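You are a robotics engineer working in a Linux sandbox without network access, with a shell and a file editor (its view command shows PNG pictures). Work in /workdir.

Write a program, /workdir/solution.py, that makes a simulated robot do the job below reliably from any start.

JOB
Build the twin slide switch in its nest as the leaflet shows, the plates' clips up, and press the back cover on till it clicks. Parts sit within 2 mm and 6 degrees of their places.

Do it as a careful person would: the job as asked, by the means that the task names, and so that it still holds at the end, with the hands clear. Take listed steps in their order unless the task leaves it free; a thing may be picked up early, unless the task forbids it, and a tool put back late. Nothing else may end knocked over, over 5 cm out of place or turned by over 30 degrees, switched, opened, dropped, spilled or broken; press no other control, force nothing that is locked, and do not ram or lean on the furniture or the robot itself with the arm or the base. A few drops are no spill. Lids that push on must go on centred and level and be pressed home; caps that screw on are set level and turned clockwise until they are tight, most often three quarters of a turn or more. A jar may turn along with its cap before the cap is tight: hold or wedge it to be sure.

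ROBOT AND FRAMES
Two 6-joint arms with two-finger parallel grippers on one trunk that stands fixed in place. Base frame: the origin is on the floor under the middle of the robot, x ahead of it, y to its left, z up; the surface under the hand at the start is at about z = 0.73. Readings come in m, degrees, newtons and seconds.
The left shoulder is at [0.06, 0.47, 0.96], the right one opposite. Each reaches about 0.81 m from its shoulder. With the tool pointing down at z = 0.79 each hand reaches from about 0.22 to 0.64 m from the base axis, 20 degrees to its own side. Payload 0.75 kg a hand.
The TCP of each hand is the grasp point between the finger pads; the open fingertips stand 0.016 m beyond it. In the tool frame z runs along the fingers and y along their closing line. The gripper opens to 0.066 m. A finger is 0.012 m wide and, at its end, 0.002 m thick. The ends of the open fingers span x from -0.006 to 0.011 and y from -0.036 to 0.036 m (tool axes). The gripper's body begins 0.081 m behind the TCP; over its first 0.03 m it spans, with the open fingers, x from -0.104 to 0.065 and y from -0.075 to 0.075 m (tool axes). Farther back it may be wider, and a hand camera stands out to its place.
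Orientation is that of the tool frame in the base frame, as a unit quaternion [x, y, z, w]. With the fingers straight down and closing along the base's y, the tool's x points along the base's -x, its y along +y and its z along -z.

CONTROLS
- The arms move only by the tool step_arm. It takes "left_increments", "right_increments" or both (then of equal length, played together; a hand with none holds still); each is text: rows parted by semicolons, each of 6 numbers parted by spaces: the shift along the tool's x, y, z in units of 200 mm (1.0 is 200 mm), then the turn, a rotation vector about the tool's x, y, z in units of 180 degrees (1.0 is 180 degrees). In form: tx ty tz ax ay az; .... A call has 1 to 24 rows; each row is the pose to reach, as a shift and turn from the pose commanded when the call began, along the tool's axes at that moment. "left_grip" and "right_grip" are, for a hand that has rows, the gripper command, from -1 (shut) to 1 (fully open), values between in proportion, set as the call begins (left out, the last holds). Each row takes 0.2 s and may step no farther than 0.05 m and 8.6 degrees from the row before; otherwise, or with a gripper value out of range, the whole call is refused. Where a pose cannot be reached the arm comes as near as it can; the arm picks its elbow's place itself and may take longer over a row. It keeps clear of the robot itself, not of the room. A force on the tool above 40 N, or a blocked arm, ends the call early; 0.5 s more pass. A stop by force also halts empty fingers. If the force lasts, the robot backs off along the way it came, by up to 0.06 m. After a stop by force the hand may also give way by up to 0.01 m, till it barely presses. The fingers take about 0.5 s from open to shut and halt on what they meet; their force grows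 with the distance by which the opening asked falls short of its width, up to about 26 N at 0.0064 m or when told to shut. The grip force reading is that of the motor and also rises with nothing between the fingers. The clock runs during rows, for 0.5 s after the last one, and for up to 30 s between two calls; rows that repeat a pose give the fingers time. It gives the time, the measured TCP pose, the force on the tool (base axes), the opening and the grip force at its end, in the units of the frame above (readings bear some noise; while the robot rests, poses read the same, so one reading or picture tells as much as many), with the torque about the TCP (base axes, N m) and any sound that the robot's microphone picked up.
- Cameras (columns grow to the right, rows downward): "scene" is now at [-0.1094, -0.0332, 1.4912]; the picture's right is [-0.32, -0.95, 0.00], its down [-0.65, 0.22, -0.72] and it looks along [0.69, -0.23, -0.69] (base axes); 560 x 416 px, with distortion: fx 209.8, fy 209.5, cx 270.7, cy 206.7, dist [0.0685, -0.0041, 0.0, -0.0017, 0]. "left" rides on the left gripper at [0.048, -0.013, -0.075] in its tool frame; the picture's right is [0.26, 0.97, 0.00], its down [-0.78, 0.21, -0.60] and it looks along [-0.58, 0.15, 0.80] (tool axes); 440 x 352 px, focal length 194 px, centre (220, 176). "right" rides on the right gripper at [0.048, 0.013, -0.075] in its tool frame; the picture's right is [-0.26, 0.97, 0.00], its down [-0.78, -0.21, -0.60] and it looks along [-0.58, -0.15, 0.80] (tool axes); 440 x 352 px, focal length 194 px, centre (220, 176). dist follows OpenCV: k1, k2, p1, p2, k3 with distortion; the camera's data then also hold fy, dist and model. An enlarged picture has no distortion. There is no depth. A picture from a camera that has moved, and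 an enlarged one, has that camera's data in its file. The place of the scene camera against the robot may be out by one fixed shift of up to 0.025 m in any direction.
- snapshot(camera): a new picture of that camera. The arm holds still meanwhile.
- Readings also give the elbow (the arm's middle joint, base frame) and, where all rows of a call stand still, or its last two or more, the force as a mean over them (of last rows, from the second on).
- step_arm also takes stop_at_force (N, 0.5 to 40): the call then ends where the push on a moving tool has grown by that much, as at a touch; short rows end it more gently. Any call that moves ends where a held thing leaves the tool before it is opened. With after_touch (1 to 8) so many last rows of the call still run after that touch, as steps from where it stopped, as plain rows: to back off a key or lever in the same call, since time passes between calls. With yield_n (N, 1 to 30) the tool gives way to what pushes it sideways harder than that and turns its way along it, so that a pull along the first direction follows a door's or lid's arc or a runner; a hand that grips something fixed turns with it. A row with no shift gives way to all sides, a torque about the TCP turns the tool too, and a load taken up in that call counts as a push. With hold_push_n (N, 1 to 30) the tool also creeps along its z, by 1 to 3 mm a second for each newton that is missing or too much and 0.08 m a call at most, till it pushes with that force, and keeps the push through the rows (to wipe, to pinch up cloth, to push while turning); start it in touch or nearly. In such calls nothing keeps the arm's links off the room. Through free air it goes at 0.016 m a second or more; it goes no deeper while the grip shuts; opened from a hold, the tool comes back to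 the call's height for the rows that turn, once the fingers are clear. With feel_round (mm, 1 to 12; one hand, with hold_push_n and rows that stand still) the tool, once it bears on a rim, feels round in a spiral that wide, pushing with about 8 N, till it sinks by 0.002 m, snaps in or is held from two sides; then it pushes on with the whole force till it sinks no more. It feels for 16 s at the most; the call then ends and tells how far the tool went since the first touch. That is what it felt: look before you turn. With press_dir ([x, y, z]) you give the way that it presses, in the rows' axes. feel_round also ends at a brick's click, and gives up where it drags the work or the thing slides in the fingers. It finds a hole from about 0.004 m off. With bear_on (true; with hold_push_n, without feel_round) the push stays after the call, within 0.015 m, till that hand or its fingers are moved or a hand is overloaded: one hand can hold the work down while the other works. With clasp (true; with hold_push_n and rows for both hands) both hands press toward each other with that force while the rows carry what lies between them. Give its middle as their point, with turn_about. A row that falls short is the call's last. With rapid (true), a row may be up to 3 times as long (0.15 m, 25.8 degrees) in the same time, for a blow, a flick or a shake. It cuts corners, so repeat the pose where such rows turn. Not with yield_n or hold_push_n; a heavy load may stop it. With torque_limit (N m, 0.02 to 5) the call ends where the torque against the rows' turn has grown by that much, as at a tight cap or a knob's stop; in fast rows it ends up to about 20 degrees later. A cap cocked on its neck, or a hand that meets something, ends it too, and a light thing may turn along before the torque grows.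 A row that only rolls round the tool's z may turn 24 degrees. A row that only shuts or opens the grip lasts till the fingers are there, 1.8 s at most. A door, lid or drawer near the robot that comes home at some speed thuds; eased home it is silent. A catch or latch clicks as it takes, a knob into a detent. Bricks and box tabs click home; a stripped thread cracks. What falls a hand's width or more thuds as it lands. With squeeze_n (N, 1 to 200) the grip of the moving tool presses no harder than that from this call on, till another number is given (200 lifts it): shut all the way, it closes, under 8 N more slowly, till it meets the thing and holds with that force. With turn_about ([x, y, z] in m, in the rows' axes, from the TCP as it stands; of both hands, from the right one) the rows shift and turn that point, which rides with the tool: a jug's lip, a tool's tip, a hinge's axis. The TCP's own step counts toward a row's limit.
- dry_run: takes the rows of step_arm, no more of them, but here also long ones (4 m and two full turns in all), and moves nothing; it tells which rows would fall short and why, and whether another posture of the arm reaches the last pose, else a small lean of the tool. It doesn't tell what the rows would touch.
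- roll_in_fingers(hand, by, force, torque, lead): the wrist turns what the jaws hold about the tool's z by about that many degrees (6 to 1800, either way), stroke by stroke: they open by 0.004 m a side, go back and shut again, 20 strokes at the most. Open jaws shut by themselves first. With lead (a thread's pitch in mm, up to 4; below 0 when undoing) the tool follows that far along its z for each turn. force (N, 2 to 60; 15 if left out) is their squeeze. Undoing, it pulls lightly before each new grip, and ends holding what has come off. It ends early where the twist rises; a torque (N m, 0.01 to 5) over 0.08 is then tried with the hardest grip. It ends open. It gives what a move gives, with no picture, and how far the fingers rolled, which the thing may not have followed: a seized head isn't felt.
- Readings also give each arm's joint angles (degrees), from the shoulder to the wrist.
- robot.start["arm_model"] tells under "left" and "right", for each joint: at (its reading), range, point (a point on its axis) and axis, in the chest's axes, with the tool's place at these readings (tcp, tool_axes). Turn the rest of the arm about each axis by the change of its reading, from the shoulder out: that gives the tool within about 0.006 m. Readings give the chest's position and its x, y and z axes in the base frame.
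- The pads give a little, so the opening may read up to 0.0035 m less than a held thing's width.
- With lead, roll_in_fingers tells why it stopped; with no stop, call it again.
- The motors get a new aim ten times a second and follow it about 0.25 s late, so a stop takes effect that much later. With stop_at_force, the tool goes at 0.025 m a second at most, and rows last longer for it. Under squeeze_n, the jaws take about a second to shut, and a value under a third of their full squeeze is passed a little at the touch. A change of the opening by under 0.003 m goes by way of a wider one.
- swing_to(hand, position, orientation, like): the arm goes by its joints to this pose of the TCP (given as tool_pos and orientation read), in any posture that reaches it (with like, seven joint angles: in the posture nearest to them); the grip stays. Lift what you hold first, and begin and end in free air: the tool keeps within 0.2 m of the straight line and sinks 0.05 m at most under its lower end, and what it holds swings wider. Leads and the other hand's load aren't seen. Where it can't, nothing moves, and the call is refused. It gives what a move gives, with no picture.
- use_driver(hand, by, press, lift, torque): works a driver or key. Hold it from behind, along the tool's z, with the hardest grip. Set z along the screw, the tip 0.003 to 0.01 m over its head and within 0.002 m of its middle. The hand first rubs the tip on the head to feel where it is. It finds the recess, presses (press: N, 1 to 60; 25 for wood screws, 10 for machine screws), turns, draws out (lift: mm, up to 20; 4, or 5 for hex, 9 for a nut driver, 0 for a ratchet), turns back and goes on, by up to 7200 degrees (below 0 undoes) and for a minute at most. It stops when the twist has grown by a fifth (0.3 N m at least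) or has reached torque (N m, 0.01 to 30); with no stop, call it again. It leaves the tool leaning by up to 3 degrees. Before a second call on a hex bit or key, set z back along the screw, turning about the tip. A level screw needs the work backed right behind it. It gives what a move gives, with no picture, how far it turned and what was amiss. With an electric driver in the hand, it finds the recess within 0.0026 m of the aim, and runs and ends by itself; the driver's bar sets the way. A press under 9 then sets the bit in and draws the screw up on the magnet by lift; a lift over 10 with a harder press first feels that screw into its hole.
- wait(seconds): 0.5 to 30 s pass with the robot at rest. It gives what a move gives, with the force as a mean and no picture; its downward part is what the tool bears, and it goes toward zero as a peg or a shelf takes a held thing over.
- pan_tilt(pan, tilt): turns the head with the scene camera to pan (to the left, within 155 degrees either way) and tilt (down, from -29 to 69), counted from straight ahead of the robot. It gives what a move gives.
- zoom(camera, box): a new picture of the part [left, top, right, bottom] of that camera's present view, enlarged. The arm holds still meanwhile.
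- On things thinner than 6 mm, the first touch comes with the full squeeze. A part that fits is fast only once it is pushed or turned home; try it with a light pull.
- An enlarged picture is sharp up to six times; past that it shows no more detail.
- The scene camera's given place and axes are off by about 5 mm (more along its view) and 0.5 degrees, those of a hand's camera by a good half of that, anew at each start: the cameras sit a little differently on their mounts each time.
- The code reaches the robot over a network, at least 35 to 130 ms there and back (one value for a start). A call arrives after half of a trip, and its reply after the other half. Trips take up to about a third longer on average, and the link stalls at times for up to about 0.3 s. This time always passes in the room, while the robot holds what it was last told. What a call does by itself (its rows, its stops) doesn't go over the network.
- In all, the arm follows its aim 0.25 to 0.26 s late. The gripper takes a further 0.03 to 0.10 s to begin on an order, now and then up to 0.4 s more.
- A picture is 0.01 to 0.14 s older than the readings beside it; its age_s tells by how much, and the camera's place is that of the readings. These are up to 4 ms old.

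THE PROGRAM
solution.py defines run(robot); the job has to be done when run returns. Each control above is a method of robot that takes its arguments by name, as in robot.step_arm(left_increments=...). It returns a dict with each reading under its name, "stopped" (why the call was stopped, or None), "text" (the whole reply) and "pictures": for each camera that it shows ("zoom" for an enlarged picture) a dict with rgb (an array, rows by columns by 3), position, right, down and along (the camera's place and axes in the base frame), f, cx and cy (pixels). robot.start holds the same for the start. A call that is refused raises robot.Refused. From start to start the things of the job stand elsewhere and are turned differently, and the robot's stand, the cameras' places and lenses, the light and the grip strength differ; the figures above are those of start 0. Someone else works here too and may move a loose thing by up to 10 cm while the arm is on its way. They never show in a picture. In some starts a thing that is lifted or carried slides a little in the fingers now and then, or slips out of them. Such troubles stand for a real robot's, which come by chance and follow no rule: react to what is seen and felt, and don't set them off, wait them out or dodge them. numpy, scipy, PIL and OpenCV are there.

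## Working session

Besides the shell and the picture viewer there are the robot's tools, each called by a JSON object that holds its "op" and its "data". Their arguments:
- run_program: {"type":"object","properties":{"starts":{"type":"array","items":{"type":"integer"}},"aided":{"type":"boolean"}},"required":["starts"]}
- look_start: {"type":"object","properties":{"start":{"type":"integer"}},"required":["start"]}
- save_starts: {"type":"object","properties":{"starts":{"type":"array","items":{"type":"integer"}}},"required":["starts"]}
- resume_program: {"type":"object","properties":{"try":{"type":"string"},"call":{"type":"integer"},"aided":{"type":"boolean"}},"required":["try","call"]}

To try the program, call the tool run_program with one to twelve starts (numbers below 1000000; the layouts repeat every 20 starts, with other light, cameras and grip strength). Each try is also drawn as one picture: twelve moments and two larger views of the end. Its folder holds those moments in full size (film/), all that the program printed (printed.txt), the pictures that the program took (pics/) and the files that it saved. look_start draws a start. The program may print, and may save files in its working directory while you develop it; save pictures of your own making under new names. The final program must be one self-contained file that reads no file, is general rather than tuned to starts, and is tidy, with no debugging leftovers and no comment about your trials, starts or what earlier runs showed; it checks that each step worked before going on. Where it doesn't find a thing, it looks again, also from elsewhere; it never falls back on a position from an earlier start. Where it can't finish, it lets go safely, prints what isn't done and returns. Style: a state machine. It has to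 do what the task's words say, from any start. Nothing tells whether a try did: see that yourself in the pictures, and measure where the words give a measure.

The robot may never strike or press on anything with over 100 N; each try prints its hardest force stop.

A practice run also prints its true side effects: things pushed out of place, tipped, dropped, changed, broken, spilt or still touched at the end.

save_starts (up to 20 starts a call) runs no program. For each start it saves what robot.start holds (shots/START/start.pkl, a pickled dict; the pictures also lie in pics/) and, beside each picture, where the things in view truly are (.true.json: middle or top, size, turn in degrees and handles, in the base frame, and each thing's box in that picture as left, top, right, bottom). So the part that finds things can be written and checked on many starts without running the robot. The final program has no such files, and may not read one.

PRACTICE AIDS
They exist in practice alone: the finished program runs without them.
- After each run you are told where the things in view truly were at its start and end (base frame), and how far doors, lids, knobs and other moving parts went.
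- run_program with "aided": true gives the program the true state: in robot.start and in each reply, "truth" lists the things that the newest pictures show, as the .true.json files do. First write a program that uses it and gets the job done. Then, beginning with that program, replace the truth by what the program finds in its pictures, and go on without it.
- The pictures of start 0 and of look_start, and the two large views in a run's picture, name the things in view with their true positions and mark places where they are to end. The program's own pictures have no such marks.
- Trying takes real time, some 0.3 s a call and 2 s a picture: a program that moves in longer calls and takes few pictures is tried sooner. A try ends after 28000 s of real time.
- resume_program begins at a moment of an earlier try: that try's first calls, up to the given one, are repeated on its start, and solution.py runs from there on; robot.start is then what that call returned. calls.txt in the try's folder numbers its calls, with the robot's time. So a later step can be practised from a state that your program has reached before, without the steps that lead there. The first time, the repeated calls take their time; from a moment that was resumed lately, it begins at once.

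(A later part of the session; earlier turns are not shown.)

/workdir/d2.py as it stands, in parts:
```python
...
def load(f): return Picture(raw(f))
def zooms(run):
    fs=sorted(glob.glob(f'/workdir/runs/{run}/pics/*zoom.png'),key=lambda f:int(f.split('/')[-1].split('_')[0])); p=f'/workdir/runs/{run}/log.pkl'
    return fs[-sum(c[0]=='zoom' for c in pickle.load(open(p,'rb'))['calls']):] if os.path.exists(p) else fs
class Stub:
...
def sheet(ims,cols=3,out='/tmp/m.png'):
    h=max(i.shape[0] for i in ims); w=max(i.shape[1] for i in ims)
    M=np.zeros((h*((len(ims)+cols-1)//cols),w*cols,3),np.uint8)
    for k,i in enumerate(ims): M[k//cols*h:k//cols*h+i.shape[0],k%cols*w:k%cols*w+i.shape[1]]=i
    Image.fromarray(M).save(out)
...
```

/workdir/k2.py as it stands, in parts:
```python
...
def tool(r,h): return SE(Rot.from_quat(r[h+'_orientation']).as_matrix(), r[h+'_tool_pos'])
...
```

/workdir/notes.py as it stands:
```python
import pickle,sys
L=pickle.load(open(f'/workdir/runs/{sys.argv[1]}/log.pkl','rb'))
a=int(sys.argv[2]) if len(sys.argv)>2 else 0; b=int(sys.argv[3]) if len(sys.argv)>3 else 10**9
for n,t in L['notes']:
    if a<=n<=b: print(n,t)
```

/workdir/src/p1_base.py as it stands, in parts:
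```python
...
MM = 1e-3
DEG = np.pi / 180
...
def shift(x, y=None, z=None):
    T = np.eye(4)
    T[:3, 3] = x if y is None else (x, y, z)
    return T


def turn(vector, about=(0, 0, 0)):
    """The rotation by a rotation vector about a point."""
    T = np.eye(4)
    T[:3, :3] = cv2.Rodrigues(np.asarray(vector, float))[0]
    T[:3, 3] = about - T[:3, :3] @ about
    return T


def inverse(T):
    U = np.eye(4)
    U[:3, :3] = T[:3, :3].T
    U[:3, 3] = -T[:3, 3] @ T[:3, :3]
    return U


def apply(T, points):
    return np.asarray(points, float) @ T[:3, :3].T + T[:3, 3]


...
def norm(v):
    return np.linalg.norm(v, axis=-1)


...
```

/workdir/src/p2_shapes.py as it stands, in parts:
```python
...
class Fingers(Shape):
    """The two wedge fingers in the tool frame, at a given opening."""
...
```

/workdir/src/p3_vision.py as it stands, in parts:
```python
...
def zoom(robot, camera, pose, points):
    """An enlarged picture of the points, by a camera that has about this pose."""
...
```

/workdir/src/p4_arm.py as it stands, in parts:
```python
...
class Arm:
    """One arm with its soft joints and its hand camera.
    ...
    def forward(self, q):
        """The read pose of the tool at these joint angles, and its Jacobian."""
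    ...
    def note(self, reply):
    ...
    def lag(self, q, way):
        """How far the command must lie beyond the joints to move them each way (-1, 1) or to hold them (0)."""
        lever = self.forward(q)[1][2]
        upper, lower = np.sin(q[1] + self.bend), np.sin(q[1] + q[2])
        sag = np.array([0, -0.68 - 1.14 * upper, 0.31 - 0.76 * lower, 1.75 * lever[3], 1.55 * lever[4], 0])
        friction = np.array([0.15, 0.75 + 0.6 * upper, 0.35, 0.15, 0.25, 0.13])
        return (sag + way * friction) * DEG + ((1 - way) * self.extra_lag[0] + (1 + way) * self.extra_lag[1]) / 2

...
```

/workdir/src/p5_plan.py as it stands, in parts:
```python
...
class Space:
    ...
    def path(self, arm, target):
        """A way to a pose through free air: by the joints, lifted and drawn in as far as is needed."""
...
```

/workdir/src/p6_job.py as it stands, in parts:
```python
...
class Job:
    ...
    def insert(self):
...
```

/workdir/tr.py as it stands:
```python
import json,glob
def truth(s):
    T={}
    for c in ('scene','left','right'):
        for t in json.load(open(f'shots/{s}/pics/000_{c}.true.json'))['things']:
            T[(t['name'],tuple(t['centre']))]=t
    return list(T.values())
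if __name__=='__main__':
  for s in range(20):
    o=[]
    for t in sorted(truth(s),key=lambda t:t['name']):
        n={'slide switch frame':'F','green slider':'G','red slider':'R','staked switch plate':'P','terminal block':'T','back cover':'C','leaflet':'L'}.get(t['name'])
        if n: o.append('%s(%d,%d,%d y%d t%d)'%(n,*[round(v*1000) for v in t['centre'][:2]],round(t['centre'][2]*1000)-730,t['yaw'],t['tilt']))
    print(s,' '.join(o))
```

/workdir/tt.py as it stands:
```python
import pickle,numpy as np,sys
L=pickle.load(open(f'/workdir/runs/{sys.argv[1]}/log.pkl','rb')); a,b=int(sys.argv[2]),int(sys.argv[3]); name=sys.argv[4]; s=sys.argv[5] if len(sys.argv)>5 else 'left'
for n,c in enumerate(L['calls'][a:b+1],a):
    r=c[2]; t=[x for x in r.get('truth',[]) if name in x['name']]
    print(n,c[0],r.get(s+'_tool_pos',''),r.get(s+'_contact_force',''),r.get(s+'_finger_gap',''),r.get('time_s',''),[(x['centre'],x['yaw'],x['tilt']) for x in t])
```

```bash
cd /workdir; python3 notes.py 023_start3 322 335; python3 tt.py 023_start3 326 334 plate right; python3 notes.py 023_start14 332 376 | cut -c1-170; python3 tt.py 023_start14 336 356 terminal left | cut -c1-220
```

```text
322 CHOOSE t=538
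322   part switch plate pick cost 1.4 right lean 15 (on part 15) width 17 open 29 q [ 58.  44.  89.  12.  31. 143.]
322 APPROACH t=538
325   located q 0.94 seen 1.00 [324.7  -2.3 731.8] yaw 91 tilt 3
325   anchor right moved [ 5.33  2.39  0.57  2.24 -1.58  0.  ] offset [11.33  4.99  3.3 ] [-0.2   0.7   4.67]
325   pick cost 1.6 right lean 15 (on part 15) width 17 open 29 q [ 58.  44.  87.  11.  36. 143.]
325 GRIP t=544
328   low look q 0.8557286616748323
328   anchor right moved [-1.78 -0.42  2.15 -0.29 -0.05 -0.01] offset [9.51 4.76 5.49] [-0.49  0.66  4.65]
330   lower_to miss [-0.49 -2.19  5.87  0.21  0.13 -0.32] q [ 58.  44.  87.  12.  35. 142.] travel [ 0.25  3.04 -1.4  -0.95 -0.73  0.79]
332 TROUBLE the right arm was stopped: stopped in row 1 (right hand): the force on the tool passed its limit at 40 N (the readings are from after the stop); the commanded pose is now the measured one
332 RECOVER t=551
335 SURVEY t=556
326 step_arm [0.3162, -0.0136, 0.762] [-5.3, -7.7, -1.5] 0.0289 546.9 [([0.47, -0.148, 0.746], -83.0, 0), ([0.32, 0.0, 0.732], -89.0, 0)]
327 wait [0.3164, -0.0135, 0.7623] [-4.7, -6.7, -1.8] 0.0289 547.9 [([0.47, -0.148, 0.746], -83.0, 0), ([0.32, 0.0, 0.732], -89.0, 0)]
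328 zoom     [([0.47, -0.148, 0.746], -83.0, 0), ([0.32, 0.0, 0.732], -89.0, 0)]
329 swing_to [0.3199, -0.0121, 0.7623] [8.3, 12.6, -6.9] 0.0289 549.0 [([0.47, -0.148, 0.746], -83.0, 0), ([0.32, 0.0, 0.732], -89.0, 0)]
330 swing_to [0.3201, -0.0133, 0.7466] [-8.4, -16.7, 15.3] 0.0293 549.8 [([0.47, -0.148, 0.746], -83.0, 0), ([0.32, 0.0, 0.732], -89.0, 0)]
331 step_arm [0.3177, -0.0109, 0.7466] [2.1, 3.8, -0.6] 0.0186 550.6 [([0.47, -0.148, 0.746], -83.0, 0), ([0.315, 0.002, 0.732], -89.0, 0)]
332 swing_to [0.3171, -0.0114, 0.7466] [3.7, 4.4, -2.6] 0.0186 551.4 [([0.47, -0.148, 0.746], -83.0, 0), ([0.315, 0.002, 0.732], -89.0, 0)]
333 swing_to [0.3171, -0.0115, 0.7466] [3.7, 4.8, -2.7] 0.0186 552.2 [([0.47, -0.148, 0.746], -83.0, 0), ([0.315, 0.002, 0.732], -89.0, 0)]
334 step_arm [0.318, -0.0118, 0.7465] [4.5, 6.3, -3.2] 0.0283 553.0 [([0.47, -0.148, 0.746], -83.0, 0), ([0.315, 0.002, 0.732], -89.0, 0)]
332   in hand q 0.75 moved [ 0.22 -0.21 -0.42 -0.66  2.69 -0.63] y -0.04 gap 15.5
332   fixture nest q 0.55 seen 0.26
332   anchor left moved [ 0.12  0.29 -0.13 -0.25 -0.26  0.24] offset [0.73 4.42 2.97] [-1.38 -0.93  0.88]
332   frame q 0.79 [ 0.45  0.47 15.81 -0.   -0.    0.03]
332 INSERT t=511
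334   lower_to miss [ 0.26  0.19  0.74  0.01 -0.04  0.01] q [ -39.   64.   41.  -20.   65. -121.] travel [-0.25  2.62 -1.4   0.8  -0.72 -0.6 ]
335   sink miss [ 0.37 -0.22  3.94 -0.19 -0.06 -0.05]
336 RECOVER t=516
337 CARRY t=518
339 SET_DOWN t=528
341   lower_to miss [ 1.87 -0.07 25.64 -0.91 -1.12  0.76] q [-69.  46.  78.  28.  51.  94.] travel [ 0.25  2.89 -1.4  -0.66 -0.75  0.6 ]
342   sink miss [ 1.87 -0.19 29.34 -1.27 -1.2   0.74]
345 CHOOSE t=535
345   part terminal block pick cost 1.9 left lean 25 (on part 25) width 17 open 29 q [-69.  51.  76.  31.  50.  92.]
345 APPROACH t=535
348   located q 0.93 seen 1.00 [329.7   0.4 741.2] yaw 1 tilt 2
348   anchor left moved [ 0.22 -0.22 -2.25  1.46  0.38  0.  ] offset [1.41 2.44 0.77] [ 0.08 -0.57  0.88]
348   pick cost 2.0 left lean 25 (on part 25) width 17 open 29 q [-69.  49.  78.  31.  48.  90.]
348 GRIP t=539
351   low look q 0.8872811224144409
351   anchor left moved [ 0.1   0.84  1.01  0.9  -0.01  0.03] offset [1.5  2.46 1.78] [ 0.98 -0.59  0.9 ]
353   lower_to miss [ 3.57 -3.26 36.52 -3.16 -0.26  0.5 ] q [-69.  44.  81.  31.  46.  90.] travel [-0.25  3.43 -2.2   0.71  0.64 -0.6 ]
354   gap 0.1 of 16.8
354 TROUBLE the fingers missed the terminal block
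354 RECOVER t=545
357 SURVEY t=550
364   found nes[492  26 739] rac[497 -99 737] hol[496 256 738] fra[492  26 756] red[510  26 748] gre[475  26 748] swi[511  25 759] swi[475  25 759] bac[ 353 -225  743] te
364 CHOOSE t=560
364   part terminal block pick cost 1.5 left lean 25 (on part 25) width 17 open 29 q [-70.  49.  79.  32.  46.  90.]
364 APPROACH t=560
368   located q 0.92 seen 1.00 [330.3   1.  739.8] yaw 1 tilt 2
368   anchor left moved [-5.5  -3.95 -0.77 -0.23  2.12 -0.  ] offset [-1.43 -1.22  1.48] [0.77 1.53 0.89]
368   pick cost 1.6 left lean 25 (on part 25) width 17 open 29 q [-70.  49.  80.  35.  46.  86.]
368 GRIP t=574
371   low look q 0.9154073761556991
371   anchor left moved [-0.24  0.45  0.4   0.24  0.01  0.03] offset [-1.66 -1.03  1.87] [1.01 1.54 0.92]
373   lower_to miss [ 5.78 -5.12 43.91 -3.4  -0.61  0.13] q [-70.  43.  82.  34.  46.  88.] travel [-0.25  3.45 -2.2   0.68  0.66 -0.6 ]
374   gap 0.1 of 16.8
374 TROUBLE the fingers missed the terminal block
374 RECOVER t=579
336 step_arm [0.5105, 0.0298, 0.8036] [1.6, -1.8, 1.2] 0.0155 516.0 [([0.585, -0.23, 0.739], 151.0, 0), ([0.509, 0.019, 0.798], -91.0, 3)]
337 step_arm [0.5105, 0.03, 0.8244] [6.1, -5.5, -0.5] 0.0155 518.0 [([0.585, -0.23, 0.739], 151.0, 0), ([0.509, 0.019, 0.819], -91.0, 3)]
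338 step_arm [0.3817, 0.0106, 0.8589] [12.6, -19.0, -2.5] 0.0155 523.6 [([0.585, -0.23, 0.739], 151.0, 0), ([0.38, 0.011, 0.849], 93.0, 32)]
339 step_arm [0.3205, -0.0031, 0.7738] [-2.0, 5.2, 0.1] 0.0155 527.8 [([0.585, -0.23, 0.739], 151.0, 0), ([0.324, -0.008, 0.767], -1.0, 4)]
340 swing_to [0.3225, -0.0039, 0.7762] [6.7, -18.0, -4.7] 0.0155 528.7 [([0.585, -0.23, 0.739], 151.0, 0), ([0.326, -0.009, 0.769], -1.0, 2)]
341 swing_to [0.3224, -0.0044, 0.7765] [3.2, -7.9, -0.1] 0.0155 529.5 [([0.585, -0.23, 0.739], 151.0, 0), ([0.326, -0.009, 0.769], -1.0, 3)]
342 swing_to [0.3224, -0.0045, 0.7762] [2.5, -5.9, -0.4] 0.0155 530.3 [([0.585, -0.23, 0.739], 151.0, 0), ([0.326, -0.01, 0.769], -1.0, 3)]
343 swing_to [0.3222, -0.0037, 0.7762] [0.5, -1.7, -2.1] 0.0155 531.1 [([0.585, -0.23, 0.739], 151.0, 0), ([0.326, -0.009, 0.769], -1.0, 3)]
344 step_arm [0.3225, -0.004, 0.7765] [-0.6, 1.4, -1.0] 0.0285 532.3 [([0.585, -0.23, 0.739], 151.0, 0), ([0.323, -0.009, 0.739], -1.0, 0)]
345 step_arm [0.3232, -0.0047, 0.8232] [1.7, -2.3, -0.5] 0.0285 534.9 [([0.585, -0.23, 0.739], 151.0, 0), ([0.323, -0.009, 0.739], -1.0, 0)]
346 step_arm [0.3201, -0.0036, 0.7982] [-2.4, 4.5, -1.0] 0.0655 537.7 [([0.585, -0.23, 0.739], 151.0, 0), ([0.323, -0.009, 0.739], -1.0, 0)]
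347 wait [0.3202, -0.0037, 0.7984] [-1.2, 3.8, -1.1] 0.0655 538.8 [([0.585, -0.23, 0.739], 151.0, 0), ([0.323, -0.009, 0.739], -1.0, 0)]
348 zoom     [([0.585, -0.23, 0.739], 151.0, 0), ([0.323, -0.009, 0.739], -1.0, 0)]
349 step_arm [0.321, -0.0026, 0.7807] [3.5, -8.4, 6.4] 0.0283 541.0 [([0.585, -0.23, 0.739], 151.0, 0), ([0.323, -0.009, 0.739], -1.0, 0)]
350 wait [0.321, -0.0024, 0.7805] [3.8, -8.1, 7.7] 0.0283 542.0 [([0.585, -0.23, 0.739], 151.0, 0), ([0.323, -0.009, 0.739], -1.0, 0)]
351 zoom     [([0.585, -0.23, 0.739], 151.0, 0), ([0.323, -0.009, 0.739], -1.0, 0)]
352 swing_to [0.3232, -0.0059, 0.7809] [6.9, -15.1, 2.4] 0.0283 543.1 [([0.585, -0.23, 0.739], 151.0, 0), ([0.323, -0.009, 0.739], -1.0, 0)]
353 swing_to [0.3234, -0.0058, 0.781] [1.7, -5.4, 1.6] 0.0283 543.8 [([0.585, -0.23, 0.739], 151.0, 0), ([0.323, -0.009, 0.739], -1.0, 0)]
354 step_arm [0.3235, -0.0058, 0.781] [1.6, -4.5, 0.9] 0.0001 544.8 [([0.585, -0.23, 0.739], 151.0, 0), ([0.323, -0.009, 0.739], -1.0, 0)]
355 swing_to [0.3241, -0.0052, 0.7812] [-0.9, 7.5, -0.3] 0.0001 545.6 [([0.585, -0.23, 0.739], 151.0, 0), ([0.323, -0.009, 0.739], -1.0, 0)]
356 step_arm [0.3241, -0.0051, 0.7812] [1.9, -4.2, -0.5] 0.0291 547.4 [([0.585, -0.23, 0.739], 151.0, 0), ([0.323, -0.009, 0.739], -1.0, 0)]
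```

```bash
cd /workdir; export OMP_NUM_THREADS=1 OPENBLAS_NUM_THREADS=1; cat > /tmp/a.py <<'P'
import sys; sys.path.insert(0,'/workdir')
from d2 import *
S=Stub('023_start14')
print(np.array(S.start['arm_model']['left']['range']))
ims=[np.array(Image.open(f'/workdir/runs/023_start14/pics/000_{c}.png').convert('RGB')) for c in ('scene','left','right')]
sheet([(255*(i/255.)**(1/1.5)).astype(np.uint8) for i in ims],3)
for run,n,s in (('023_start14',341,'left'),('023_start14',353,'left'),('023_start14',373,'left'),('023_start14',394,'left'),('023_start14',392,'left'),('023_start3',106,'left'),('023_start3',119,'left'),('023_start3',330,'right')):
    L=pickle.load(open(f'/workdir/runs/{run}/log.pkl','rb')); r=L['calls'][n][2]
    if s+'_tool_pos' not in r: continue
    T=shift(r[s+'_tool_pos']); T[:3,:3]=Rotation.from_quat(r[s+'_orientation']).as_matrix()
    P=np.array([(-104,0,-81),(-104,0,-111),(65,0,-81),(0,75,-81),(0,-75,-81),(0,0,-200)])*MM
    print(run,n,np.round(T[:3,3]/MM),np.round(apply(T,P)/MM).tolist(),r[s+'_elbow'])
P
python3 /tmp/a.py
```

```text
[[-175.  175.]
 [-104.   70.]
 [   0.    0.]
 [   2.  178.]
 [-175.  175.]
 [-105.  126.]
 [-175.  175.]]
023_start14 341 [322.  -4. 776.] [[195.0, -4.0, 810.0], [183.0, -3.0, 838.0], [350.0, -4.0, 877.0], [290.0, -79.0, 852.0], [291.0, 71.0, 850.0], [244.0, -2.0, 960.0]] [0.1545, 0.2311, 1.1257]
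023_start14 353 [323.  -6. 781.] [[195.0, -4.0, 811.0], [183.0, -2.0, 838.0], [349.0, 2.0, 881.0], [290.0, -75.0, 860.0], [289.0, 74.0, 849.0], [240.0, 7.0, 962.0]] [0.1525, 0.2379, 1.1339]
023_start14 373 [324.  -7. 788.] [[194.0, -5.0, 813.0], [181.0, -3.0, 840.0], [345.0, 1.0, 890.0], [287.0, -76.0, 866.0], [287.0, 73.0, 854.0], [233.0, 7.0, 966.0]] [0.1473, 0.2381, 1.1384]
023_start14 394 [326.  -1. 747.] [[200.0, 1.0, 787.0], [190.0, 3.0, 815.0], [359.0, 4.0, 845.0], [298.0, -72.0, 827.0], [298.0, 78.0, 818.0], [257.0, 9.0, 934.0]] [0.1641, 0.2293, 1.1148]
023_start14 392 [322.  -2. 770.] [[196.0, 0.0, 808.0], [185.0, 2.0, 836.0], [354.0, 5.0, 869.0], [294.0, -71.0, 851.0], [293.0, 78.0, 840.0], [250.0, 11.0, 956.0]] [0.1614, 0.2343, 1.129]
023_start3 106 [312. -10. 768.] [[187.0, -13.0, 810.0], [177.0, -15.0, 838.0], [347.0, -19.0, 865.0], [285.0, -91.0, 838.0], [286.0, 58.0, 850.0], [246.0, -26.0, 956.0]] [0.1553, 0.218, 1.1038]
023_start3 119 [313. -11. 766.] [[188.0, -13.0, 808.0], [179.0, -15.0, 837.0], [348.0, -19.0, 863.0], [286.0, -91.0, 836.0], [287.0, 58.0, 848.0], [248.0, -25.0, 954.0]] [0.1544, 0.2198, 1.1004]
023_start3 330 [320. -13. 747.] [[311.0, -135.0, 796.0], [310.0, -143.0, 825.0], [322.0, 27.0, 842.0], [393.0, -40.0, 825.0], [243.0, -30.0, 824.0], [315.0, -67.0, 939.0]] [0.1909, -0.2574, 1.1352]
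```

View /tmp/m.png

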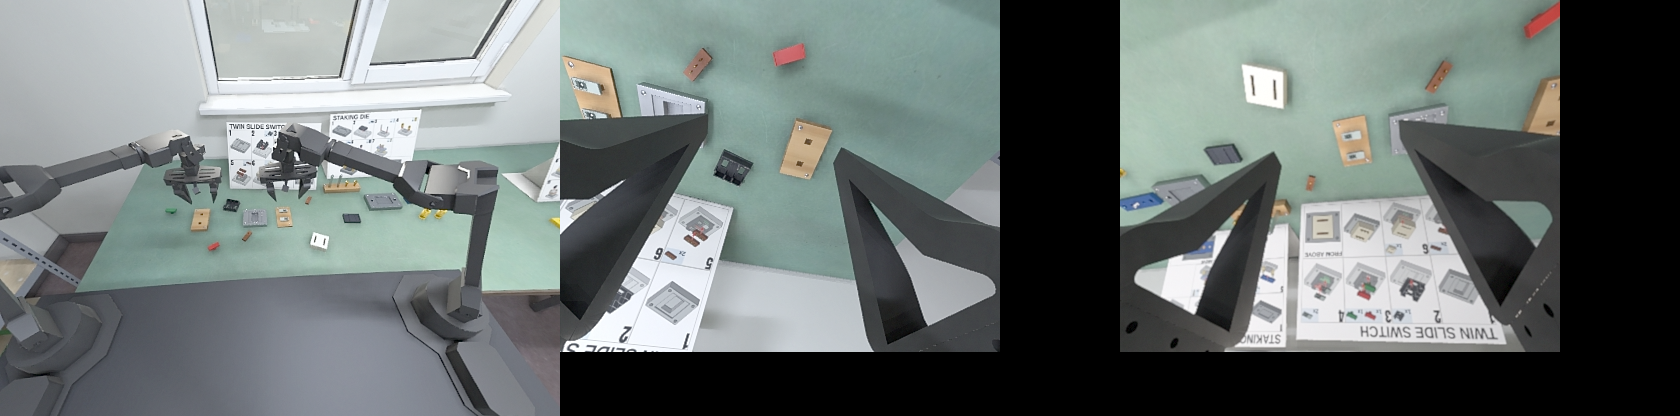

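```bash
cd /workdir; export OMP_NUM_THREADS=1 OPENBLAS_NUM_THREADS=1; cat > an18.py <<'P'
from d2 import *
rows=[]
for run in ('023_start10','023_start14','023_start3'):
    S=Stub(run); arms={s:Arm(S,s) for s in ('left','right')}
    for name,kw,r in S.L['calls']:
        if name!='swing_to': continue
        a=arms[kw['hand']]; a.note(r)
        cmd=np.delete(kw['like'],2)*DEG*a.signs
        J=a.forward(a.q)[1]
        tau=J.T@np.r_[r[a.side+'_contact_force'],r[a.side+'_torque']]
        rows.append(np.r_[cmd-a.q-a.lag(a.q,0)+a.extra_lag.mean(0),tau])
rows=np.array(rows)
for j in range(6):
    x,y=rows[:,j],rows[:,6+j]; k=np.abs(x)<3*DEG
    p=np.polyfit(x[k],y[k],1); p2=np.polyfit(y[k],x[k],1)
    print(j,'k',np.round(p,2),'inv',round(1/p2[0],1),'corr',np.corrcoef(x[k],y[k])[0,1].round(2),'std dq deg',(x[k].std()/DEG).round(2),'std tau',y[k].std().round(2))
P
python3 an18.py; python3 tt.py 023_start14 297 335 terminal left | grep swing | cut -c1-200 | awk 'NR%1==0' | sed 's/(\[0.585[^)]*), //' | tail -22
```

```text
0 k [46.68 -0.1 ] inv 1563.4 corr 0.17 std dq deg 0.19 std tau 0.91
1 k [3.47 0.03] inv 2073.0 corr 0.04 std dq deg 1.4 std tau 2.07
2 k [-235.32    0.1 ] inv -550.9 corr -0.65 std dq deg 0.7 std tau 4.38
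3 k [5.57 0.01] inv 257.7 corr 0.15 std dq deg 0.31 std tau 0.2
4 k [48.33  0.74] inv 4677.1 corr 0.1 std dq deg 0.43 std tau 3.6
5 k [-0.86 -0.  ] inv -56.4 corr -0.12 std dq deg 0.35 std tau 0.04
297 swing_to [0.5106, 0.0317, 0.7996] [17.5, -13.7, -5.9] 0.0155 476.0 [([0.509, 0.02, 0.794], -90.0, 2)]
298 swing_to [0.5091, 0.0313, 0.7781] [-18.4, 16.0, 3.8] 0.0155 476.9 [([0.508, 0.02, 0.773], -90.0, 3)]
299 swing_to [0.5103, 0.0294, 0.7778] [-20.0, 15.3, 5.8] 0.0155 477.6 [([0.509, 0.018, 0.772], -90.0, 3)]
304 swing_to [0.5086, 0.0311, 0.8047] [22.4, -17.7, -4.1] 0.0155 483.7 [([0.507, 0.019, 0.8], -90.0, 2)]
305 swing_to [0.5085, 0.0314, 0.7827] [-19.1, 15.2, 3.8] 0.0155 484.5 [([0.507, 0.02, 0.778], -90.0, 1)]
309 swing_to [0.5093, 0.0319, 0.7967] [9.5, -6.6, -5.9] 0.0155 488.1 [([0.508, 0.021, 0.792], -90.0, 2)]
310 swing_to [0.5085, 0.0307, 0.7779] [-16.6, 13.7, 5.5] 0.0155 488.9 [([0.507, 0.019, 0.772], -90.0, 2)]
311 swing_to [0.5102, 0.0296, 0.7777] [-21.9, 19.4, 7.2] 0.0155 489.7 [([0.509, 0.018, 0.772], -90.0, 3)]
316 swing_to [0.5087, 0.0314, 0.8041] [23.2, -17.6, -4.6] 0.0155 495.6 [([0.507, 0.02, 0.8], -90.0, 2)]
317 swing_to [0.5085, 0.0314, 0.7836] [-16.9, 12.6, 3.2] 0.0155 496.5 [([0.507, 0.02, 0.778], -90.0, 1)]
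321 swing_to [0.5094, 0.0322, 0.7986] [22.9, -16.7, -4.0] 0.0155 500.2 [([0.508, 0.021, 0.794], -90.0, 2)]
322 swing_to [0.5094, 0.0307, 0.7796] [-6.0, 7.2, 3.3] 0.0155 501.0 [([0.508, 0.019, 0.774], -90.0, 2)]
323 swing_to [0.5095, 0.0304, 0.7774] [-16.6, 14.6, 7.5] 0.0155 501.8 [([0.508, 0.019, 0.772], -90.0, 3)]
328 swing_to [0.5087, 0.0318, 0.8042] [23.3, -18.0, -4.7] 0.0155 508.1 [([0.507, 0.02, 0.799], -90.0, 1)]
329 swing_to [0.5087, 0.0313, 0.7841] [-17.7, 14.8, 3.1] 0.0155 509.0 [([0.507, 0.02, 0.779], -90.0, 0)]
333 swing_to [0.5077, 0.0338, 0.7939] [-3.4, 2.4, -6.8] 0.0155 512.4 [([0.506, 0.023, 0.789], -91.0, 2)]
334 swing_to [0.5099, 0.0302, 0.779] [-21.1, 16.4, 2.7] 0.0155 513.3 [([0.508, 0.019, 0.773], -90.0, 3)]
335 swing_to [0.51, 0.0298, 0.7782] [-19.6, 16.3, 6.7] 0.0155 514.0 [([0.508, 0.019, 0.773], -91.0, 3)]
```

```bash
cd /workdir; export OMP_NUM_THREADS=1 OPENBLAS_NUM_THREADS=1; W=820 python3 big.py 023_start10 170 341 296 332; python3 notes.py 023_start10 168 170; python3 notes.py 023_start10 294 298;python3 notes.py 023_start10 330 341; python3 -c "
from PIL import Image; import glob
print(Image.open(sorted(glob.glob('runs/023_start10/pics/*zoom.png'))[-1]).size)"
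```

```text
168 INSPECT t=264
170   fixture nest q 0.69 seen 0.42
170   anchor left moved [-0.39  0.55 -0.05  0.18  0.42 -0.1 ] offset [13.5   4.84  4.02] [-1.49  2.22  1.9 ]
170   frame q 0.74 [-0.51  0.45 15.81  0.01  0.    0.17]
170   SEATED switch plate q 0.80 [ 1.36  1.19  5.39 -1.55  0.9  -0.1 ]
170 CHOOSE t=265
170   part switch plate pick cost 3.3 right lean 20 (on part 20) width 17 open 29 q [ 32.  54.  65.  20.  50. 107.]
170 APPROACH t=265
294   lower_to miss [-0.87 -0.38 -4.79 -0.45  0.56  0.13] q [ 43.  59.  53.  25.  52. 117.] travel [ 0.25  2.55 -1.2  -0.82 -0.77  0.6 ]
296   in hand q 0.71 moved [ 1.38  0.47 -3.74  1.64 -2.7  -0.82] y 0.25 gap 15.5
296   fixture nest q 0.57 seen 0.28
296   anchor right moved [-0.39  0.13 -0.21  0.11 -0.2  -0.18] offset [13.39  4.17  3.63] [ 1.69  1.23 -2.53]
296   frame q 0.82 [-0.08 -0.08 15.8   0.    0.    0.58]
296 INSERT t=485
298   lower_to miss [ 0.35 -0.01  2.58  0.09  0.02  0.02] q [ 43.  57.  58.  29.  47. 113.] travel [ 0.25  2.56 -1.2  -0.78 -0.87  0.6 ]
330   lower_to miss [-0.16 -0.05 -0.36 -0.16  0.14 -0.02] q [ 43.  58.  54.  27.  51. 117.] travel [ 0.25  2.54 -1.2  -0.81 -0.79  0.6 ]
332   in hand q 0.75 moved [ 0.16  0.01 -0.34  0.41 -0.6  -0.16] y 0.18 gap 15.5
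332   fixture nest q 0.58 seen 0.30
332   anchor right moved [-0.26  0.2  -0.39 -0.12 -0.1   0.03] offset [13.64  4.17  3.49] [ 1.48  1.24 -2.46]
332   frame q 0.72 [-0.47  0.54 15.79 -0.   -0.   -0.36]
332 INSERT t=523
334   lower_to miss [-0.15 -0.22  0.6  -0.05 -0.11  0.08] q [ 43.  58.  55.  28.  49. 116.] travel [ 0.25  2.55 -1.2  -0.78 -0.85  0.6 ]
335   sink miss [ 0.36  0.19  2.9   0.24 -0.21  0.13]
336   sink miss [ 0.67  0.5   4.51  0.02 -0.58  0.23]
339 INSPECT t=532
341   fixture nest q 0.65 seen 0.42
341   anchor right moved [0.08 0.33 0.18 0.13 0.02 0.02] offset [13.76  4.27  3.66] [ 1.61  1.27 -2.44]
341   frame q 0.68 [-0.49  0.56 15.81 -0.   -0.   -0.04]
341   SEATED terminal block q 0.70 [-0.32  0.55  4.76 -0.13  0.39 -0.2 ]
341 CHOOSE t=533
341   part back cover pick cost 7.0 right lean 5 (on part 5) width 59 open 66 q [21. 48. 75. -2. 51.  1.]
341 APPROACH t=533
(440, 352)
```

View /tmp/m.png

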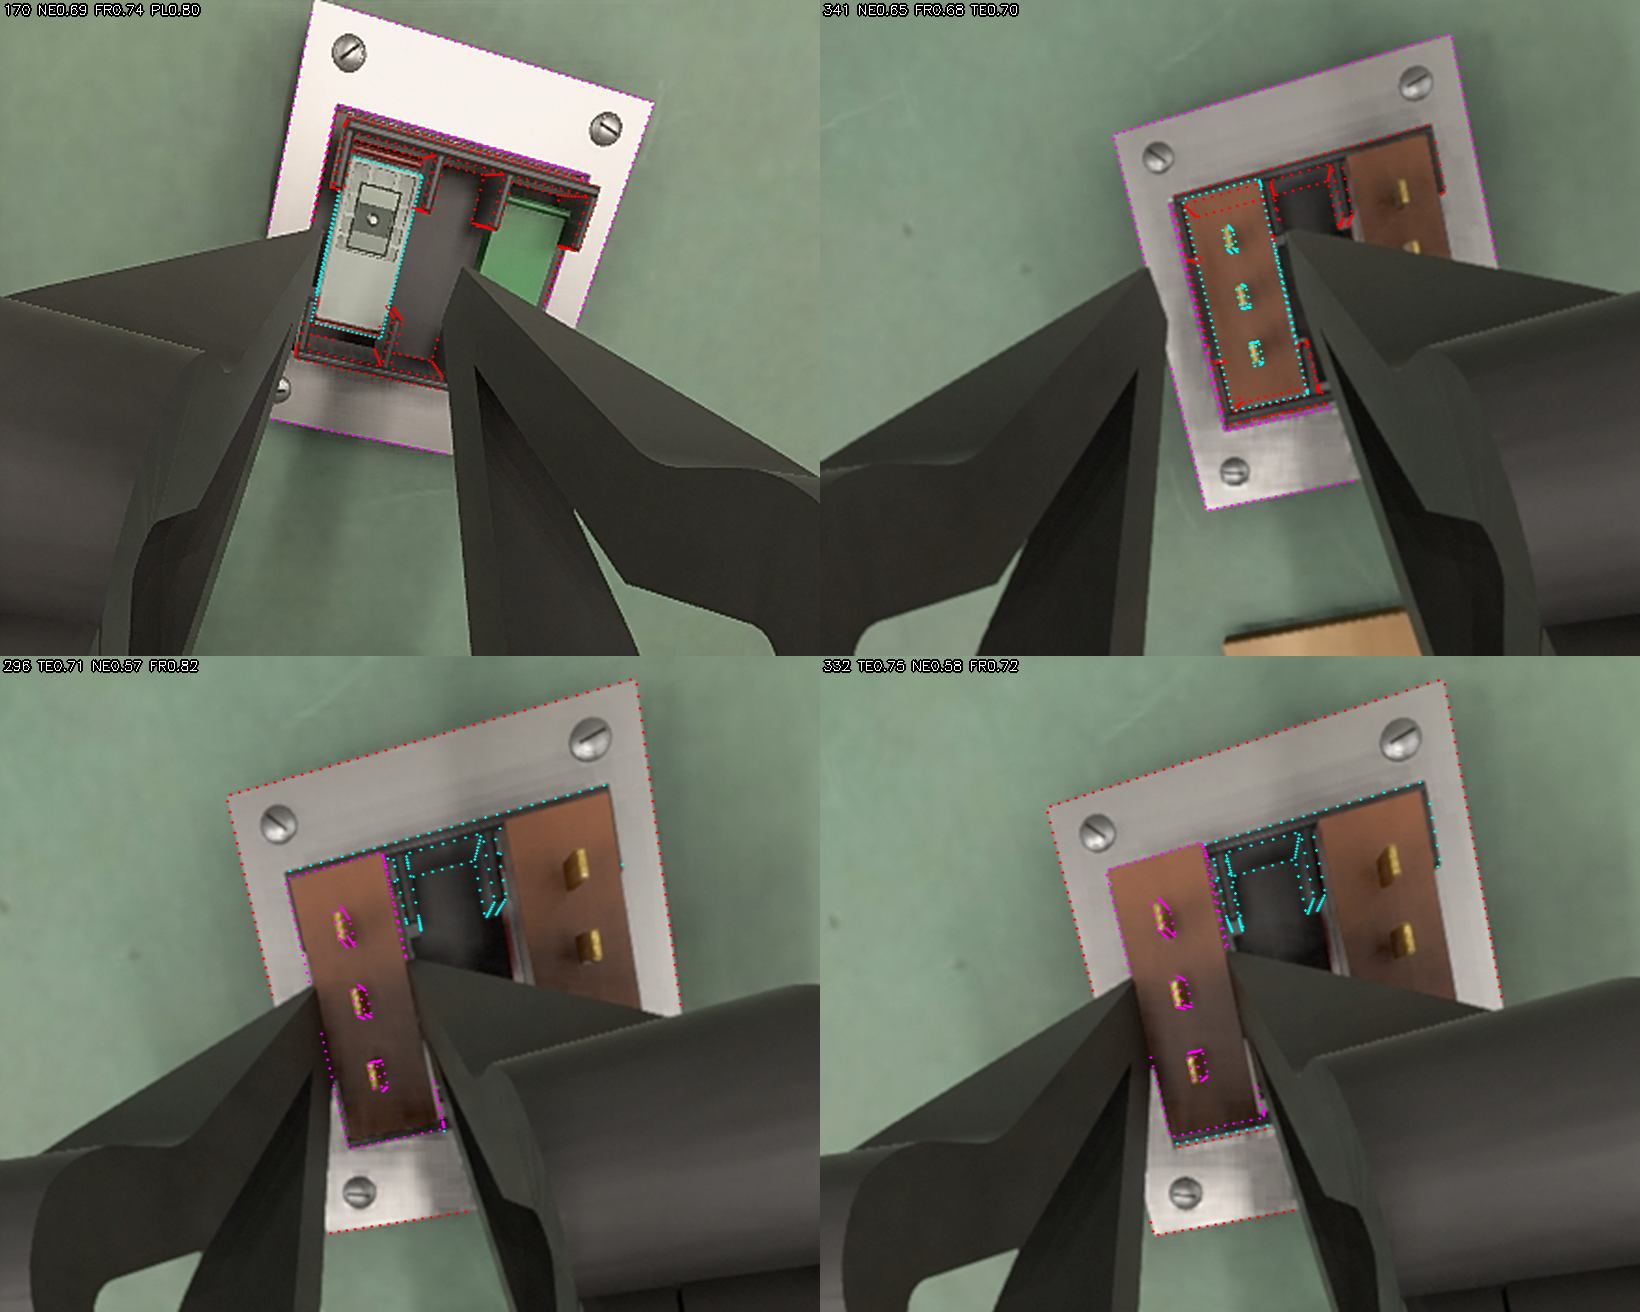

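```bash
cd /workdir; export OMP_NUM_THREADS=1 OPENBLAS_NUM_THREADS=1; cat > ev.py <<'P'
# offline cases: every hand picture of the nest, with priors and truth
from d2 import *
NAMES={'FRAME':'frame','SLIDER':'slider','PLATE':'plate','TERMINAL':'terminal','COVER':'cover'}
def sh(n): return Fingers(n[1]) if isinstance(n,tuple) else globals()[n]
def cases(run):
    L=pickle.load(open(f'runs/{run}/log.pkl','rb'))
    Zs=dict(zip([n for n,c in enumerate(L['calls']) if c[0]=='zoom'],zooms(run)))
    states=[(n,name) for n,name,_ in L['states']]
    lift=None
    for tag in Zs:
        if L['calls'][tag][1]['camera']=='scene': continue
        F=[r for r in L['fits'] if r['tag']==tag]
        state=[s for n,s in states if n<tag][-1]
        truth=L['calls'][tag][2].get('truth',[])
        c=dict(run=run,tag=tag,file=Zs[tag],state=state,fits=F,truth=truth,side=L['calls'][tag][1]['camera'])
        if state=='lift': lift=c
        c['lift']=lift
        yield c
def nest_truth(run):
    L=pickle.load(open(f'runs/{run}/log.pkl','rb'))
    ys=[t['centre'][1] for t in L['calls'][-1][2].get('truth',[]) if t['name']=='slide switch frame']
    return None
def true_near(c,name,guess):
    T=[t for t in c['truth'] if NAMES[name] in t['name']]
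    return min(T,key=lambda t:norm(np.array(t['centre'])-guess)) if T else None
P
cat > /tmp/a.py <<'P'
import sys; sys.path.insert(0,'/workdir')
from ev import *
NY={'023_start10':0.02,'023_start14':0.02,'023_start3':None}
for run in NY:
    L=pickle.load(open(f'runs/{run}/log.pkl','rb'))
    print(run,[t['centre'] for c in L['calls'][100:400:100] for t in c[2].get('truth',[]) if 'frame' in t['name']])
    fr=[t['centre'] for c in L['calls'][150:400] for t in c[2].get('truth',[]) if 'frame' in t['name']]
    N=shift(0.49,np.round(np.mean(fr,0)[1]/0.005)*0.005,0.73)@turn(-np.pi/2*Z)
    for c in cases(run):
        if c['state']!='align': continue
        F=c['fits']; nest=[r for r in F if r['shape']=='NEST']
        if not nest: continue
        nest=nest[0]; held=F[1]; name=held['shape']; S=sh(name)
        M=N@inverse(nest['pose']); tool=held['others'][0][1]
        l=c['lift']['fits'][-1]; g0=inverse(l['others'][0][1])@l['pose']; g00=inverse(l['others'][0][1])@c['lift']['fits'][0]['start']
        out=''
        for P in (M@tool@g00,M@tool@g0,M@held['pose']):
            ce=apply(P,S.centre); t=true_near(c,name,ce)
            out+=' | %5.1f %5.1f %5.1f t%2.0f'%(*(ce-t['centre'])/MM,np.arccos(min(1,P[2,2]))/DEG)
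        ray=(M@nest['cam'])[:3,3]-ce
        print(c['tag'],c['side'][0],name[:4],'ray %2.0f'%(np.arccos(ray[2]/norm(ray))/DEG),out,'true tilt',t['tilt'],'nq %.2f'%nest['q'])
P
python3 /tmp/a.py
```

```text
023_start10 [[0.49, 0.02, 0.756], [0.491, 0.02, 0.756], [0.491, 0.02, 0.756]]
37 l FRAM ray  9  |   0.2  -0.5  -0.2 t 1 |  -0.3  -0.1   0.1 t 1 |  -0.2  -0.1  -0.1 t 1 true tilt 1 nq 0.56
43 l FRAM ray  8  |   1.0  -0.1   0.2 t 1 |   0.5   0.3   0.5 t 0 |   0.6   0.2   0.3 t 0 true tilt 0 nq 0.63
67 l SLID ray 12  |   0.3  -0.2  -0.9 t 3 |  -0.2   0.4   0.5 t 1 |  -0.2   0.3   0.8 t 2 true tilt 1 nq 0.70
73 l SLID ray 10  |   0.2  -0.7  -1.0 t 2 |  -0.3  -0.0   0.4 t 1 |  -0.2   0.0   1.0 t 2 true tilt 2 nq 0.59
97 l SLID ray 15  |   3.6   0.5  -2.6 t 2 |   1.0   0.6  -1.5 t 0 |   1.2   0.6  -1.7 t 1 true tilt 1 nq 0.55
103 l SLID ray 14  |   2.8  -0.1  -2.5 t 2 |   0.1  -0.1  -1.4 t 1 |   0.2  -0.2  -1.5 t 2 true tilt 1 nq 0.67
155 l PLAT ray 11  |   0.4   1.0  -4.4 t 1 |   0.1   1.6  -4.3 t 1 |   0.1   1.6  -3.0 t 1 true tilt 2 nq 0.67
161 l PLAT ray 10  |  -0.3   1.0  -3.8 t 2 |  -0.6   1.6  -3.7 t 2 |  -0.1   0.6   0.3 t 2 true tilt 2 nq 0.64
212 l PLAT ray  9  |   1.2  -0.4  -1.8 t 5 |   0.6   2.3  -5.3 t 3 |   0.8   0.6  -1.9 t 6 true tilt 8 nq 0.67
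218 l PLAT ray  5  |   0.0  -1.1  -2.5 t 9 |  -0.6   1.2  -6.2 t 5 |  -0.3  -0.2  -2.5 t 2 true tilt 13 nq 0.57
257 r TERM ray  2  |  -0.2  -0.2  -3.4 t 6 |  -0.8  -0.6   0.9 t 4 |  -1.0  -0.7   0.4 t 4 true tilt 5 nq 0.58
263 r TERM ray  5  |   0.6   0.4  -3.5 t 5 |   0.1   0.2   0.8 t 1 |   0.1   0.0   1.1 t 1 true tilt 3 nq 0.57
290 r TERM ray 10  |   1.2   0.6   0.9 t 2 |   0.8  -0.0   1.1 t 4 |   0.8  -0.2   0.6 t 3 true tilt 2 nq 0.61
296 r TERM ray  7  |   0.4   0.7   0.6 t 1 |   0.0   0.1   0.8 t 2 |   0.5  -0.7   4.3 t 3 true tilt 3 nq 0.57
302 r TERM ray  8  |   0.5   1.3   0.7 t 3 |   0.1   0.6   1.0 t 2 |   0.4   0.4   2.1 t 2 true tilt 5 nq 0.56
308 r TERM ray  9  |   0.1   1.0   1.2 t 2 |  -0.4   0.4   1.4 t 3 |   0.5  -0.5   5.5 t 0 true tilt 3 nq 0.57
314 r TERM ray  9  |   0.6   1.1   0.8 t 2 |   0.1   0.5   1.1 t 3 |   0.9  -0.2   3.6 t 2 true tilt 3 nq 0.58
320 r TERM ray 11  |   0.3   0.9   0.9 t 4 |  -0.2   0.2   1.1 t 5 |   0.1  -0.2   3.2 t 2 true tilt 4 nq 0.57
326 r TERM ray  9  |   0.2   0.6   1.1 t 3 |  -0.2  -0.0   1.4 t 3 |   0.1  -0.2   1.6 t 3 true tilt 4 nq 0.57
332 r TERM ray  9  |   0.3   0.7   1.3 t 1 |  -0.2   0.1   1.5 t 3 |   0.2  -0.1   2.1 t 1 true tilt 2 nq 0.58
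380 l COVE ray 42  |  -1.7  -0.6  -0.4 t 1 |  -1.8   0.3   0.7 t 1 |  -1.8   0.3   0.7 t 1 true tilt 1 nq 0.42
386 l COVE ray 41  |  -0.1  -3.7  -1.9 t 4 |  -0.2  -2.8  -0.6 t 4 |  -0.2  -2.8  -0.6 t 4 true tilt 2 nq 0.39
023_start14 [[0.49, 0.02, 0.756], [0.49, 0.02, 0.756], [0.491, 0.019, 0.756]]
52 l FRAM ray 10  |   0.0   1.1  -1.0 t 2 |   0.5  -0.1  -0.3 t 1 |   0.5  -0.1  -0.5 t 2 true tilt 1 nq 0.58
58 l FRAM ray  9  |  -0.4   1.1  -0.5 t 0 |   0.1  -0.1   0.2 t 0 |   0.0  -0.1  -0.1 t 0 true tilt 0 nq 0.62
82 l SLID ray 10  |  -0.1   0.9  -0.2 t 4 |  -0.3   0.1   0.6 t 4 |  -0.2   0.0   1.0 t 4 true tilt 7 nq 0.61
88 l SLID ray  7  |   0.3   1.1  -0.7 t 1 |   0.0   0.2   0.0 t 1 |   0.1   0.5   0.9 t 3 true tilt 3 nq 0.56
112 l SLID ray 16  |   1.7   0.2  -1.4 t 4 |   0.6   0.2  -1.1 t 2 |   0.2   0.4  -1.6 t 3 true tilt 4 nq 0.56
118 l SLID ray 13  |   1.0  -0.5  -2.3 t 2 |  -0.2  -0.5  -1.9 t 4 |  -0.0  -0.5  -2.1 t 1 true tilt 1 nq 0.56
194 l PLAT ray  8  |  -0.3   0.1  -1.1 t 4 |  -0.7   1.0  -3.4 t 4 |   0.4   0.5   0.7 t 3 true tilt 4 nq 0.57
200 l PLAT ray  9  |  -0.0  -0.4  -1.7 t 3 |  -0.4   0.7  -3.9 t 1 |   0.5  -0.0   0.5 t 1 true tilt 1 nq 0.55
257 l PLAT ray 12  |  -0.6  -0.5  -1.0 t 3 |  -1.4   1.3  -4.6 t 1 |  -0.6   0.0  -0.3 t 2 true tilt 4 nq 0.66
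263 l PLAT ray 13  |   0.0  -1.0  -0.8 t 1 |  -0.7   0.9  -4.4 t 1 |   0.1  -0.5   2.7 t 8 true tilt 2 nq 0.56
290 l TERM ray  8  |  -0.0   0.2   0.0 t 4 |   0.3   0.5   1.3 t 3 |   0.5   0.6   1.4 t 3 true tilt 2 nq 0.58
296 l TERM ray  7  |  -0.7  -0.4  -0.2 t 1 |  -0.4  -0.1   1.1 t 0 |  -0.1  -0.0   2.0 t 2 true tilt 2 nq 0.57
302 l TERM ray  7  |   0.2  -0.8  -0.5 t 2 |   0.5  -0.6   0.8 t 2 |   0.6  -0.6   0.8 t 2 true tilt 3 nq 0.58
308 l TERM ray  7  |  -0.5   0.1  -0.7 t 2 |  -0.2   0.4   0.6 t 0 |   0.3   0.7   2.6 t 2 true tilt 1 nq 0.55
314 l TERM ray  7  |  -0.1  -0.5  -0.8 t 2 |   0.2  -0.2   0.5 t 2 |   0.3  -0.2   0.6 t 2 true tilt 3 nq 0.57
320 l TERM ray  7  |  -0.2  -0.2  -0.4 t 1 |   0.1   0.1   0.9 t 0 |   0.5  -0.4   2.7 t 1 true tilt 1 nq 0.55
326 l TERM ray  6  |  -0.5  -0.1  -0.3 t 0 |  -0.2   0.1   1.0 t 1 |  -0.1   0.2   1.2 t 2 true tilt 3 nq 0.58
332 l TERM ray  8  |  -0.7   0.4  -0.2 t 2 |  -0.4   0.7   1.1 t 1 |  -0.1   0.7   1.8 t 3 true tilt 0 nq 0.55
401 l TERM ray  8  |  -1.4   0.5  -4.1 t 6 |  -0.7   0.6   0.4 t 5 |  -0.4   0.7   0.5 t 5 true tilt 6 nq 0.64
407 l TERM ray 14  |  -1.1  -0.3  -3.5 t 3 |  -0.2  -0.7   0.9 t 1 |  -0.1  -0.6   0.9 t 1 true tilt 1 nq 0.58
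435 r TERM ray  9  |   1.1   0.8   0.5 t 2 |   1.4   0.4   0.9 t 3 |   1.3   0.1   0.7 t 5 true tilt 4 nq 0.59
441 r TERM ray 10  |  -0.3   1.0   0.0 t 3 |   0.0   0.6   0.5 t 3 |  -0.2   0.3   0.7 t 1 true tilt 3 nq 0.61
490 l COVE ray 50  | -11.9  -8.2  -2.6 t 7 | -12.4  -8.1  -1.2 t 7 | -12.4  -8.2  -1.1 t 7 true tilt 0 nq 0.31
496 l COVE ray 51  | -13.5  -5.1   1.1 t 6 | -13.9  -4.8   2.5 t 6 | -14.0  -4.8   2.6 t 6 true tilt 7 nq 0.26
502 l COVE ray 48  | -18.4  -3.6   0.4 t 5 | -18.8  -3.2   1.8 t 5 | -18.5  -3.8   1.2 t 3 true tilt 17 nq 0.25
506 l COVE ray 41  |   0.5  -5.0  -2.9 t 5 |   0.3  -4.8  -1.4 t 4 |   0.6  -5.3  -2.2 t10 true tilt 13 nq 0.40
512 l COVE ray 50  |   1.0  -0.2  -2.5 t 7 |   0.6   0.1  -1.0 t 7 |   0.9  -0.5  -1.6 t 3 true tilt 4 nq 0.46
541 l COVE ray 46  |  -3.1   1.8  -0.8 t 2 |  -3.8  -0.7  -0.2 t 2 |  -4.1  -0.8  -0.1 t 2 true tilt 1 nq 0.41
547 l COVE ray 51  |  -2.8  -2.5  -9.2 t 7 |  -3.6  -5.1  -8.9 t 7 |  -4.6  -4.9  -6.4 t 5 true tilt 8 nq 0.33
551 l COVE ray 49  |  -0.7  -5.9 -10.0 t 1 |  -1.4  -8.5  -9.4 t 2 |  -2.4  -7.8  -6.9 t 3 true tilt 11 nq 0.40
023_start3 [[0.491, -0.03, 0.756], [0.49, -0.03, 0.756], [0.49, -0.031, 0.756]]
61 r FRAM ray 15  |   1.8  -0.1  -2.5 t 5 |   0.1  -0.0  -1.8 t 5 |  -0.4   0.2  -0.8 t 5 true tilt 5 nq 0.60
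67 r FRAM ray 16  |   1.6  -0.6   1.0 t 3 |  -0.1  -0.6   1.6 t 2 |  -0.3  -0.7   1.5 t 1 true tilt 2 nq 0.58
73 r FRAM ray 15  |   1.9   0.6   1.0 t 2 |   0.2   0.7   1.6 t 1 |  -0.2   0.8  -0.6 t 3 true tilt 3 nq 0.57
79 r FRAM ray 18  |   2.2  -0.5   0.6 t 5 |   0.6  -0.4   1.3 t 4 |   0.0  -0.2  -0.9 t 1 true tilt 1 nq 0.57
177 r SLID ray  9  |  -0.7   1.2 -14.8 t 1 |  -1.4   0.8 -14.2 t 4 |  -1.2   1.2 -13.7 t 8 true tilt 175 nq 0.66
183 r SLID ray 14  |  -0.1  -0.7 -14.6 t 7 |  -0.8  -1.1 -14.0 t 4 |  -0.4  -0.3 -13.0 t 2 true tilt 175 nq 0.58
262 r SLID ray 24  |  -1.3  -1.7 -11.1 t16 |  -2.1  -6.6 -16.5 t 9 |  -2.7  -6.9 -15.7 t 8 true tilt 17 nq 0.59
268 r SLID ray 25  |   1.3  -1.8  -8.0 t11 |  -0.8  -6.7 -13.1 t 4 |  -1.0  -5.6 -10.3 t 5 true tilt 16 nq 0.62
274 r SLID ray 27  |   3.2  -0.9  -8.0 t 9 |   1.5  -6.0 -13.1 t 1 |   1.0  -5.9 -11.6 t 1 true tilt 14 nq 0.67
280 r SLID ray 25  |   1.7  -0.6  -7.9 t11 |   0.1  -5.6 -13.1 t 2 |  -0.5  -4.2  -9.7 t 2 true tilt 15 nq 0.69
286 r SLID ray 27  |   0.5  -1.1  -8.4 t 9 |  -1.1  -6.3 -13.4 t 2 |  -1.6  -4.7 -10.1 t 0 true tilt 13 nq 0.63
292 r SLID ray 27  |   0.8  -1.9  -8.7 t 9 |  -0.7  -7.0 -13.8 t 2 |  -1.3  -5.5 -10.4 t 1 true tilt 14 nq 0.67
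361 r PLAT ray 12  |  -0.1   1.5  -4.5 t 7 |  -1.2   0.3  -4.4 t 3 |  -1.1   0.8  -0.6 t 2 true tilt 4 nq 0.66
367 r PLAT ray 11  |   0.5   1.0  -3.6 t 5 |  -0.6  -0.2  -3.5 t 1 |  -0.1   0.3   1.8 t 1 true tilt 2 nq 0.65
373 r PLAT ray  9  |   0.8   1.3  -4.1 t 3 |  -0.4   0.1  -4.1 t 1 |   0.1   0.2   1.1 t 3 true tilt 0 nq 0.61
379 r PLAT ray 11  |   0.9   1.0  -3.7 t 5 |  -0.3  -0.2  -3.7 t 1 |   0.2   0.3   2.3 t 1 true tilt 2 nq 0.63
385 r PLAT ray 11  |   0.1   0.6  -4.3 t 5 |  -1.0  -0.6  -4.3 t 1 |  -0.6  -0.1   0.5 t 3 true tilt 2 nq 0.60
391 r PLAT ray 14  |   0.7   1.0  -4.0 t 7 |  -0.4  -0.2  -3.9 t 4 |   0.2   0.5   2.0 t 3 true tilt 4 nq 0.58
397 r PLAT ray  9  |  -0.5   0.2  -3.7 t 4 |  -1.7  -1.0  -3.7 t 2 |  -1.0  -1.0   3.7 t 6 true tilt 1 nq 0.58
403 r PLAT ray 14  |   0.2   0.8  -3.9 t 7 |  -1.0  -0.4  -3.7 t 4 |  -0.3   0.3   2.5 t 1 true tilt 3 nq 0.59
458 r PLAT ray  9  |  -2.3  -0.0  -1.1 t 5 |  -1.4   0.8  -2.2 t 8 |  -1.1   0.4   1.0 t 8 true tilt 8 nq 0.58
464 r PLAT ray 12  |  -1.5  -0.7  -1.4 t 5 |  -0.6  -0.1  -2.7 t 0 |  -0.4  -0.3   1.9 t 3 true tilt 1 nq 0.56
```

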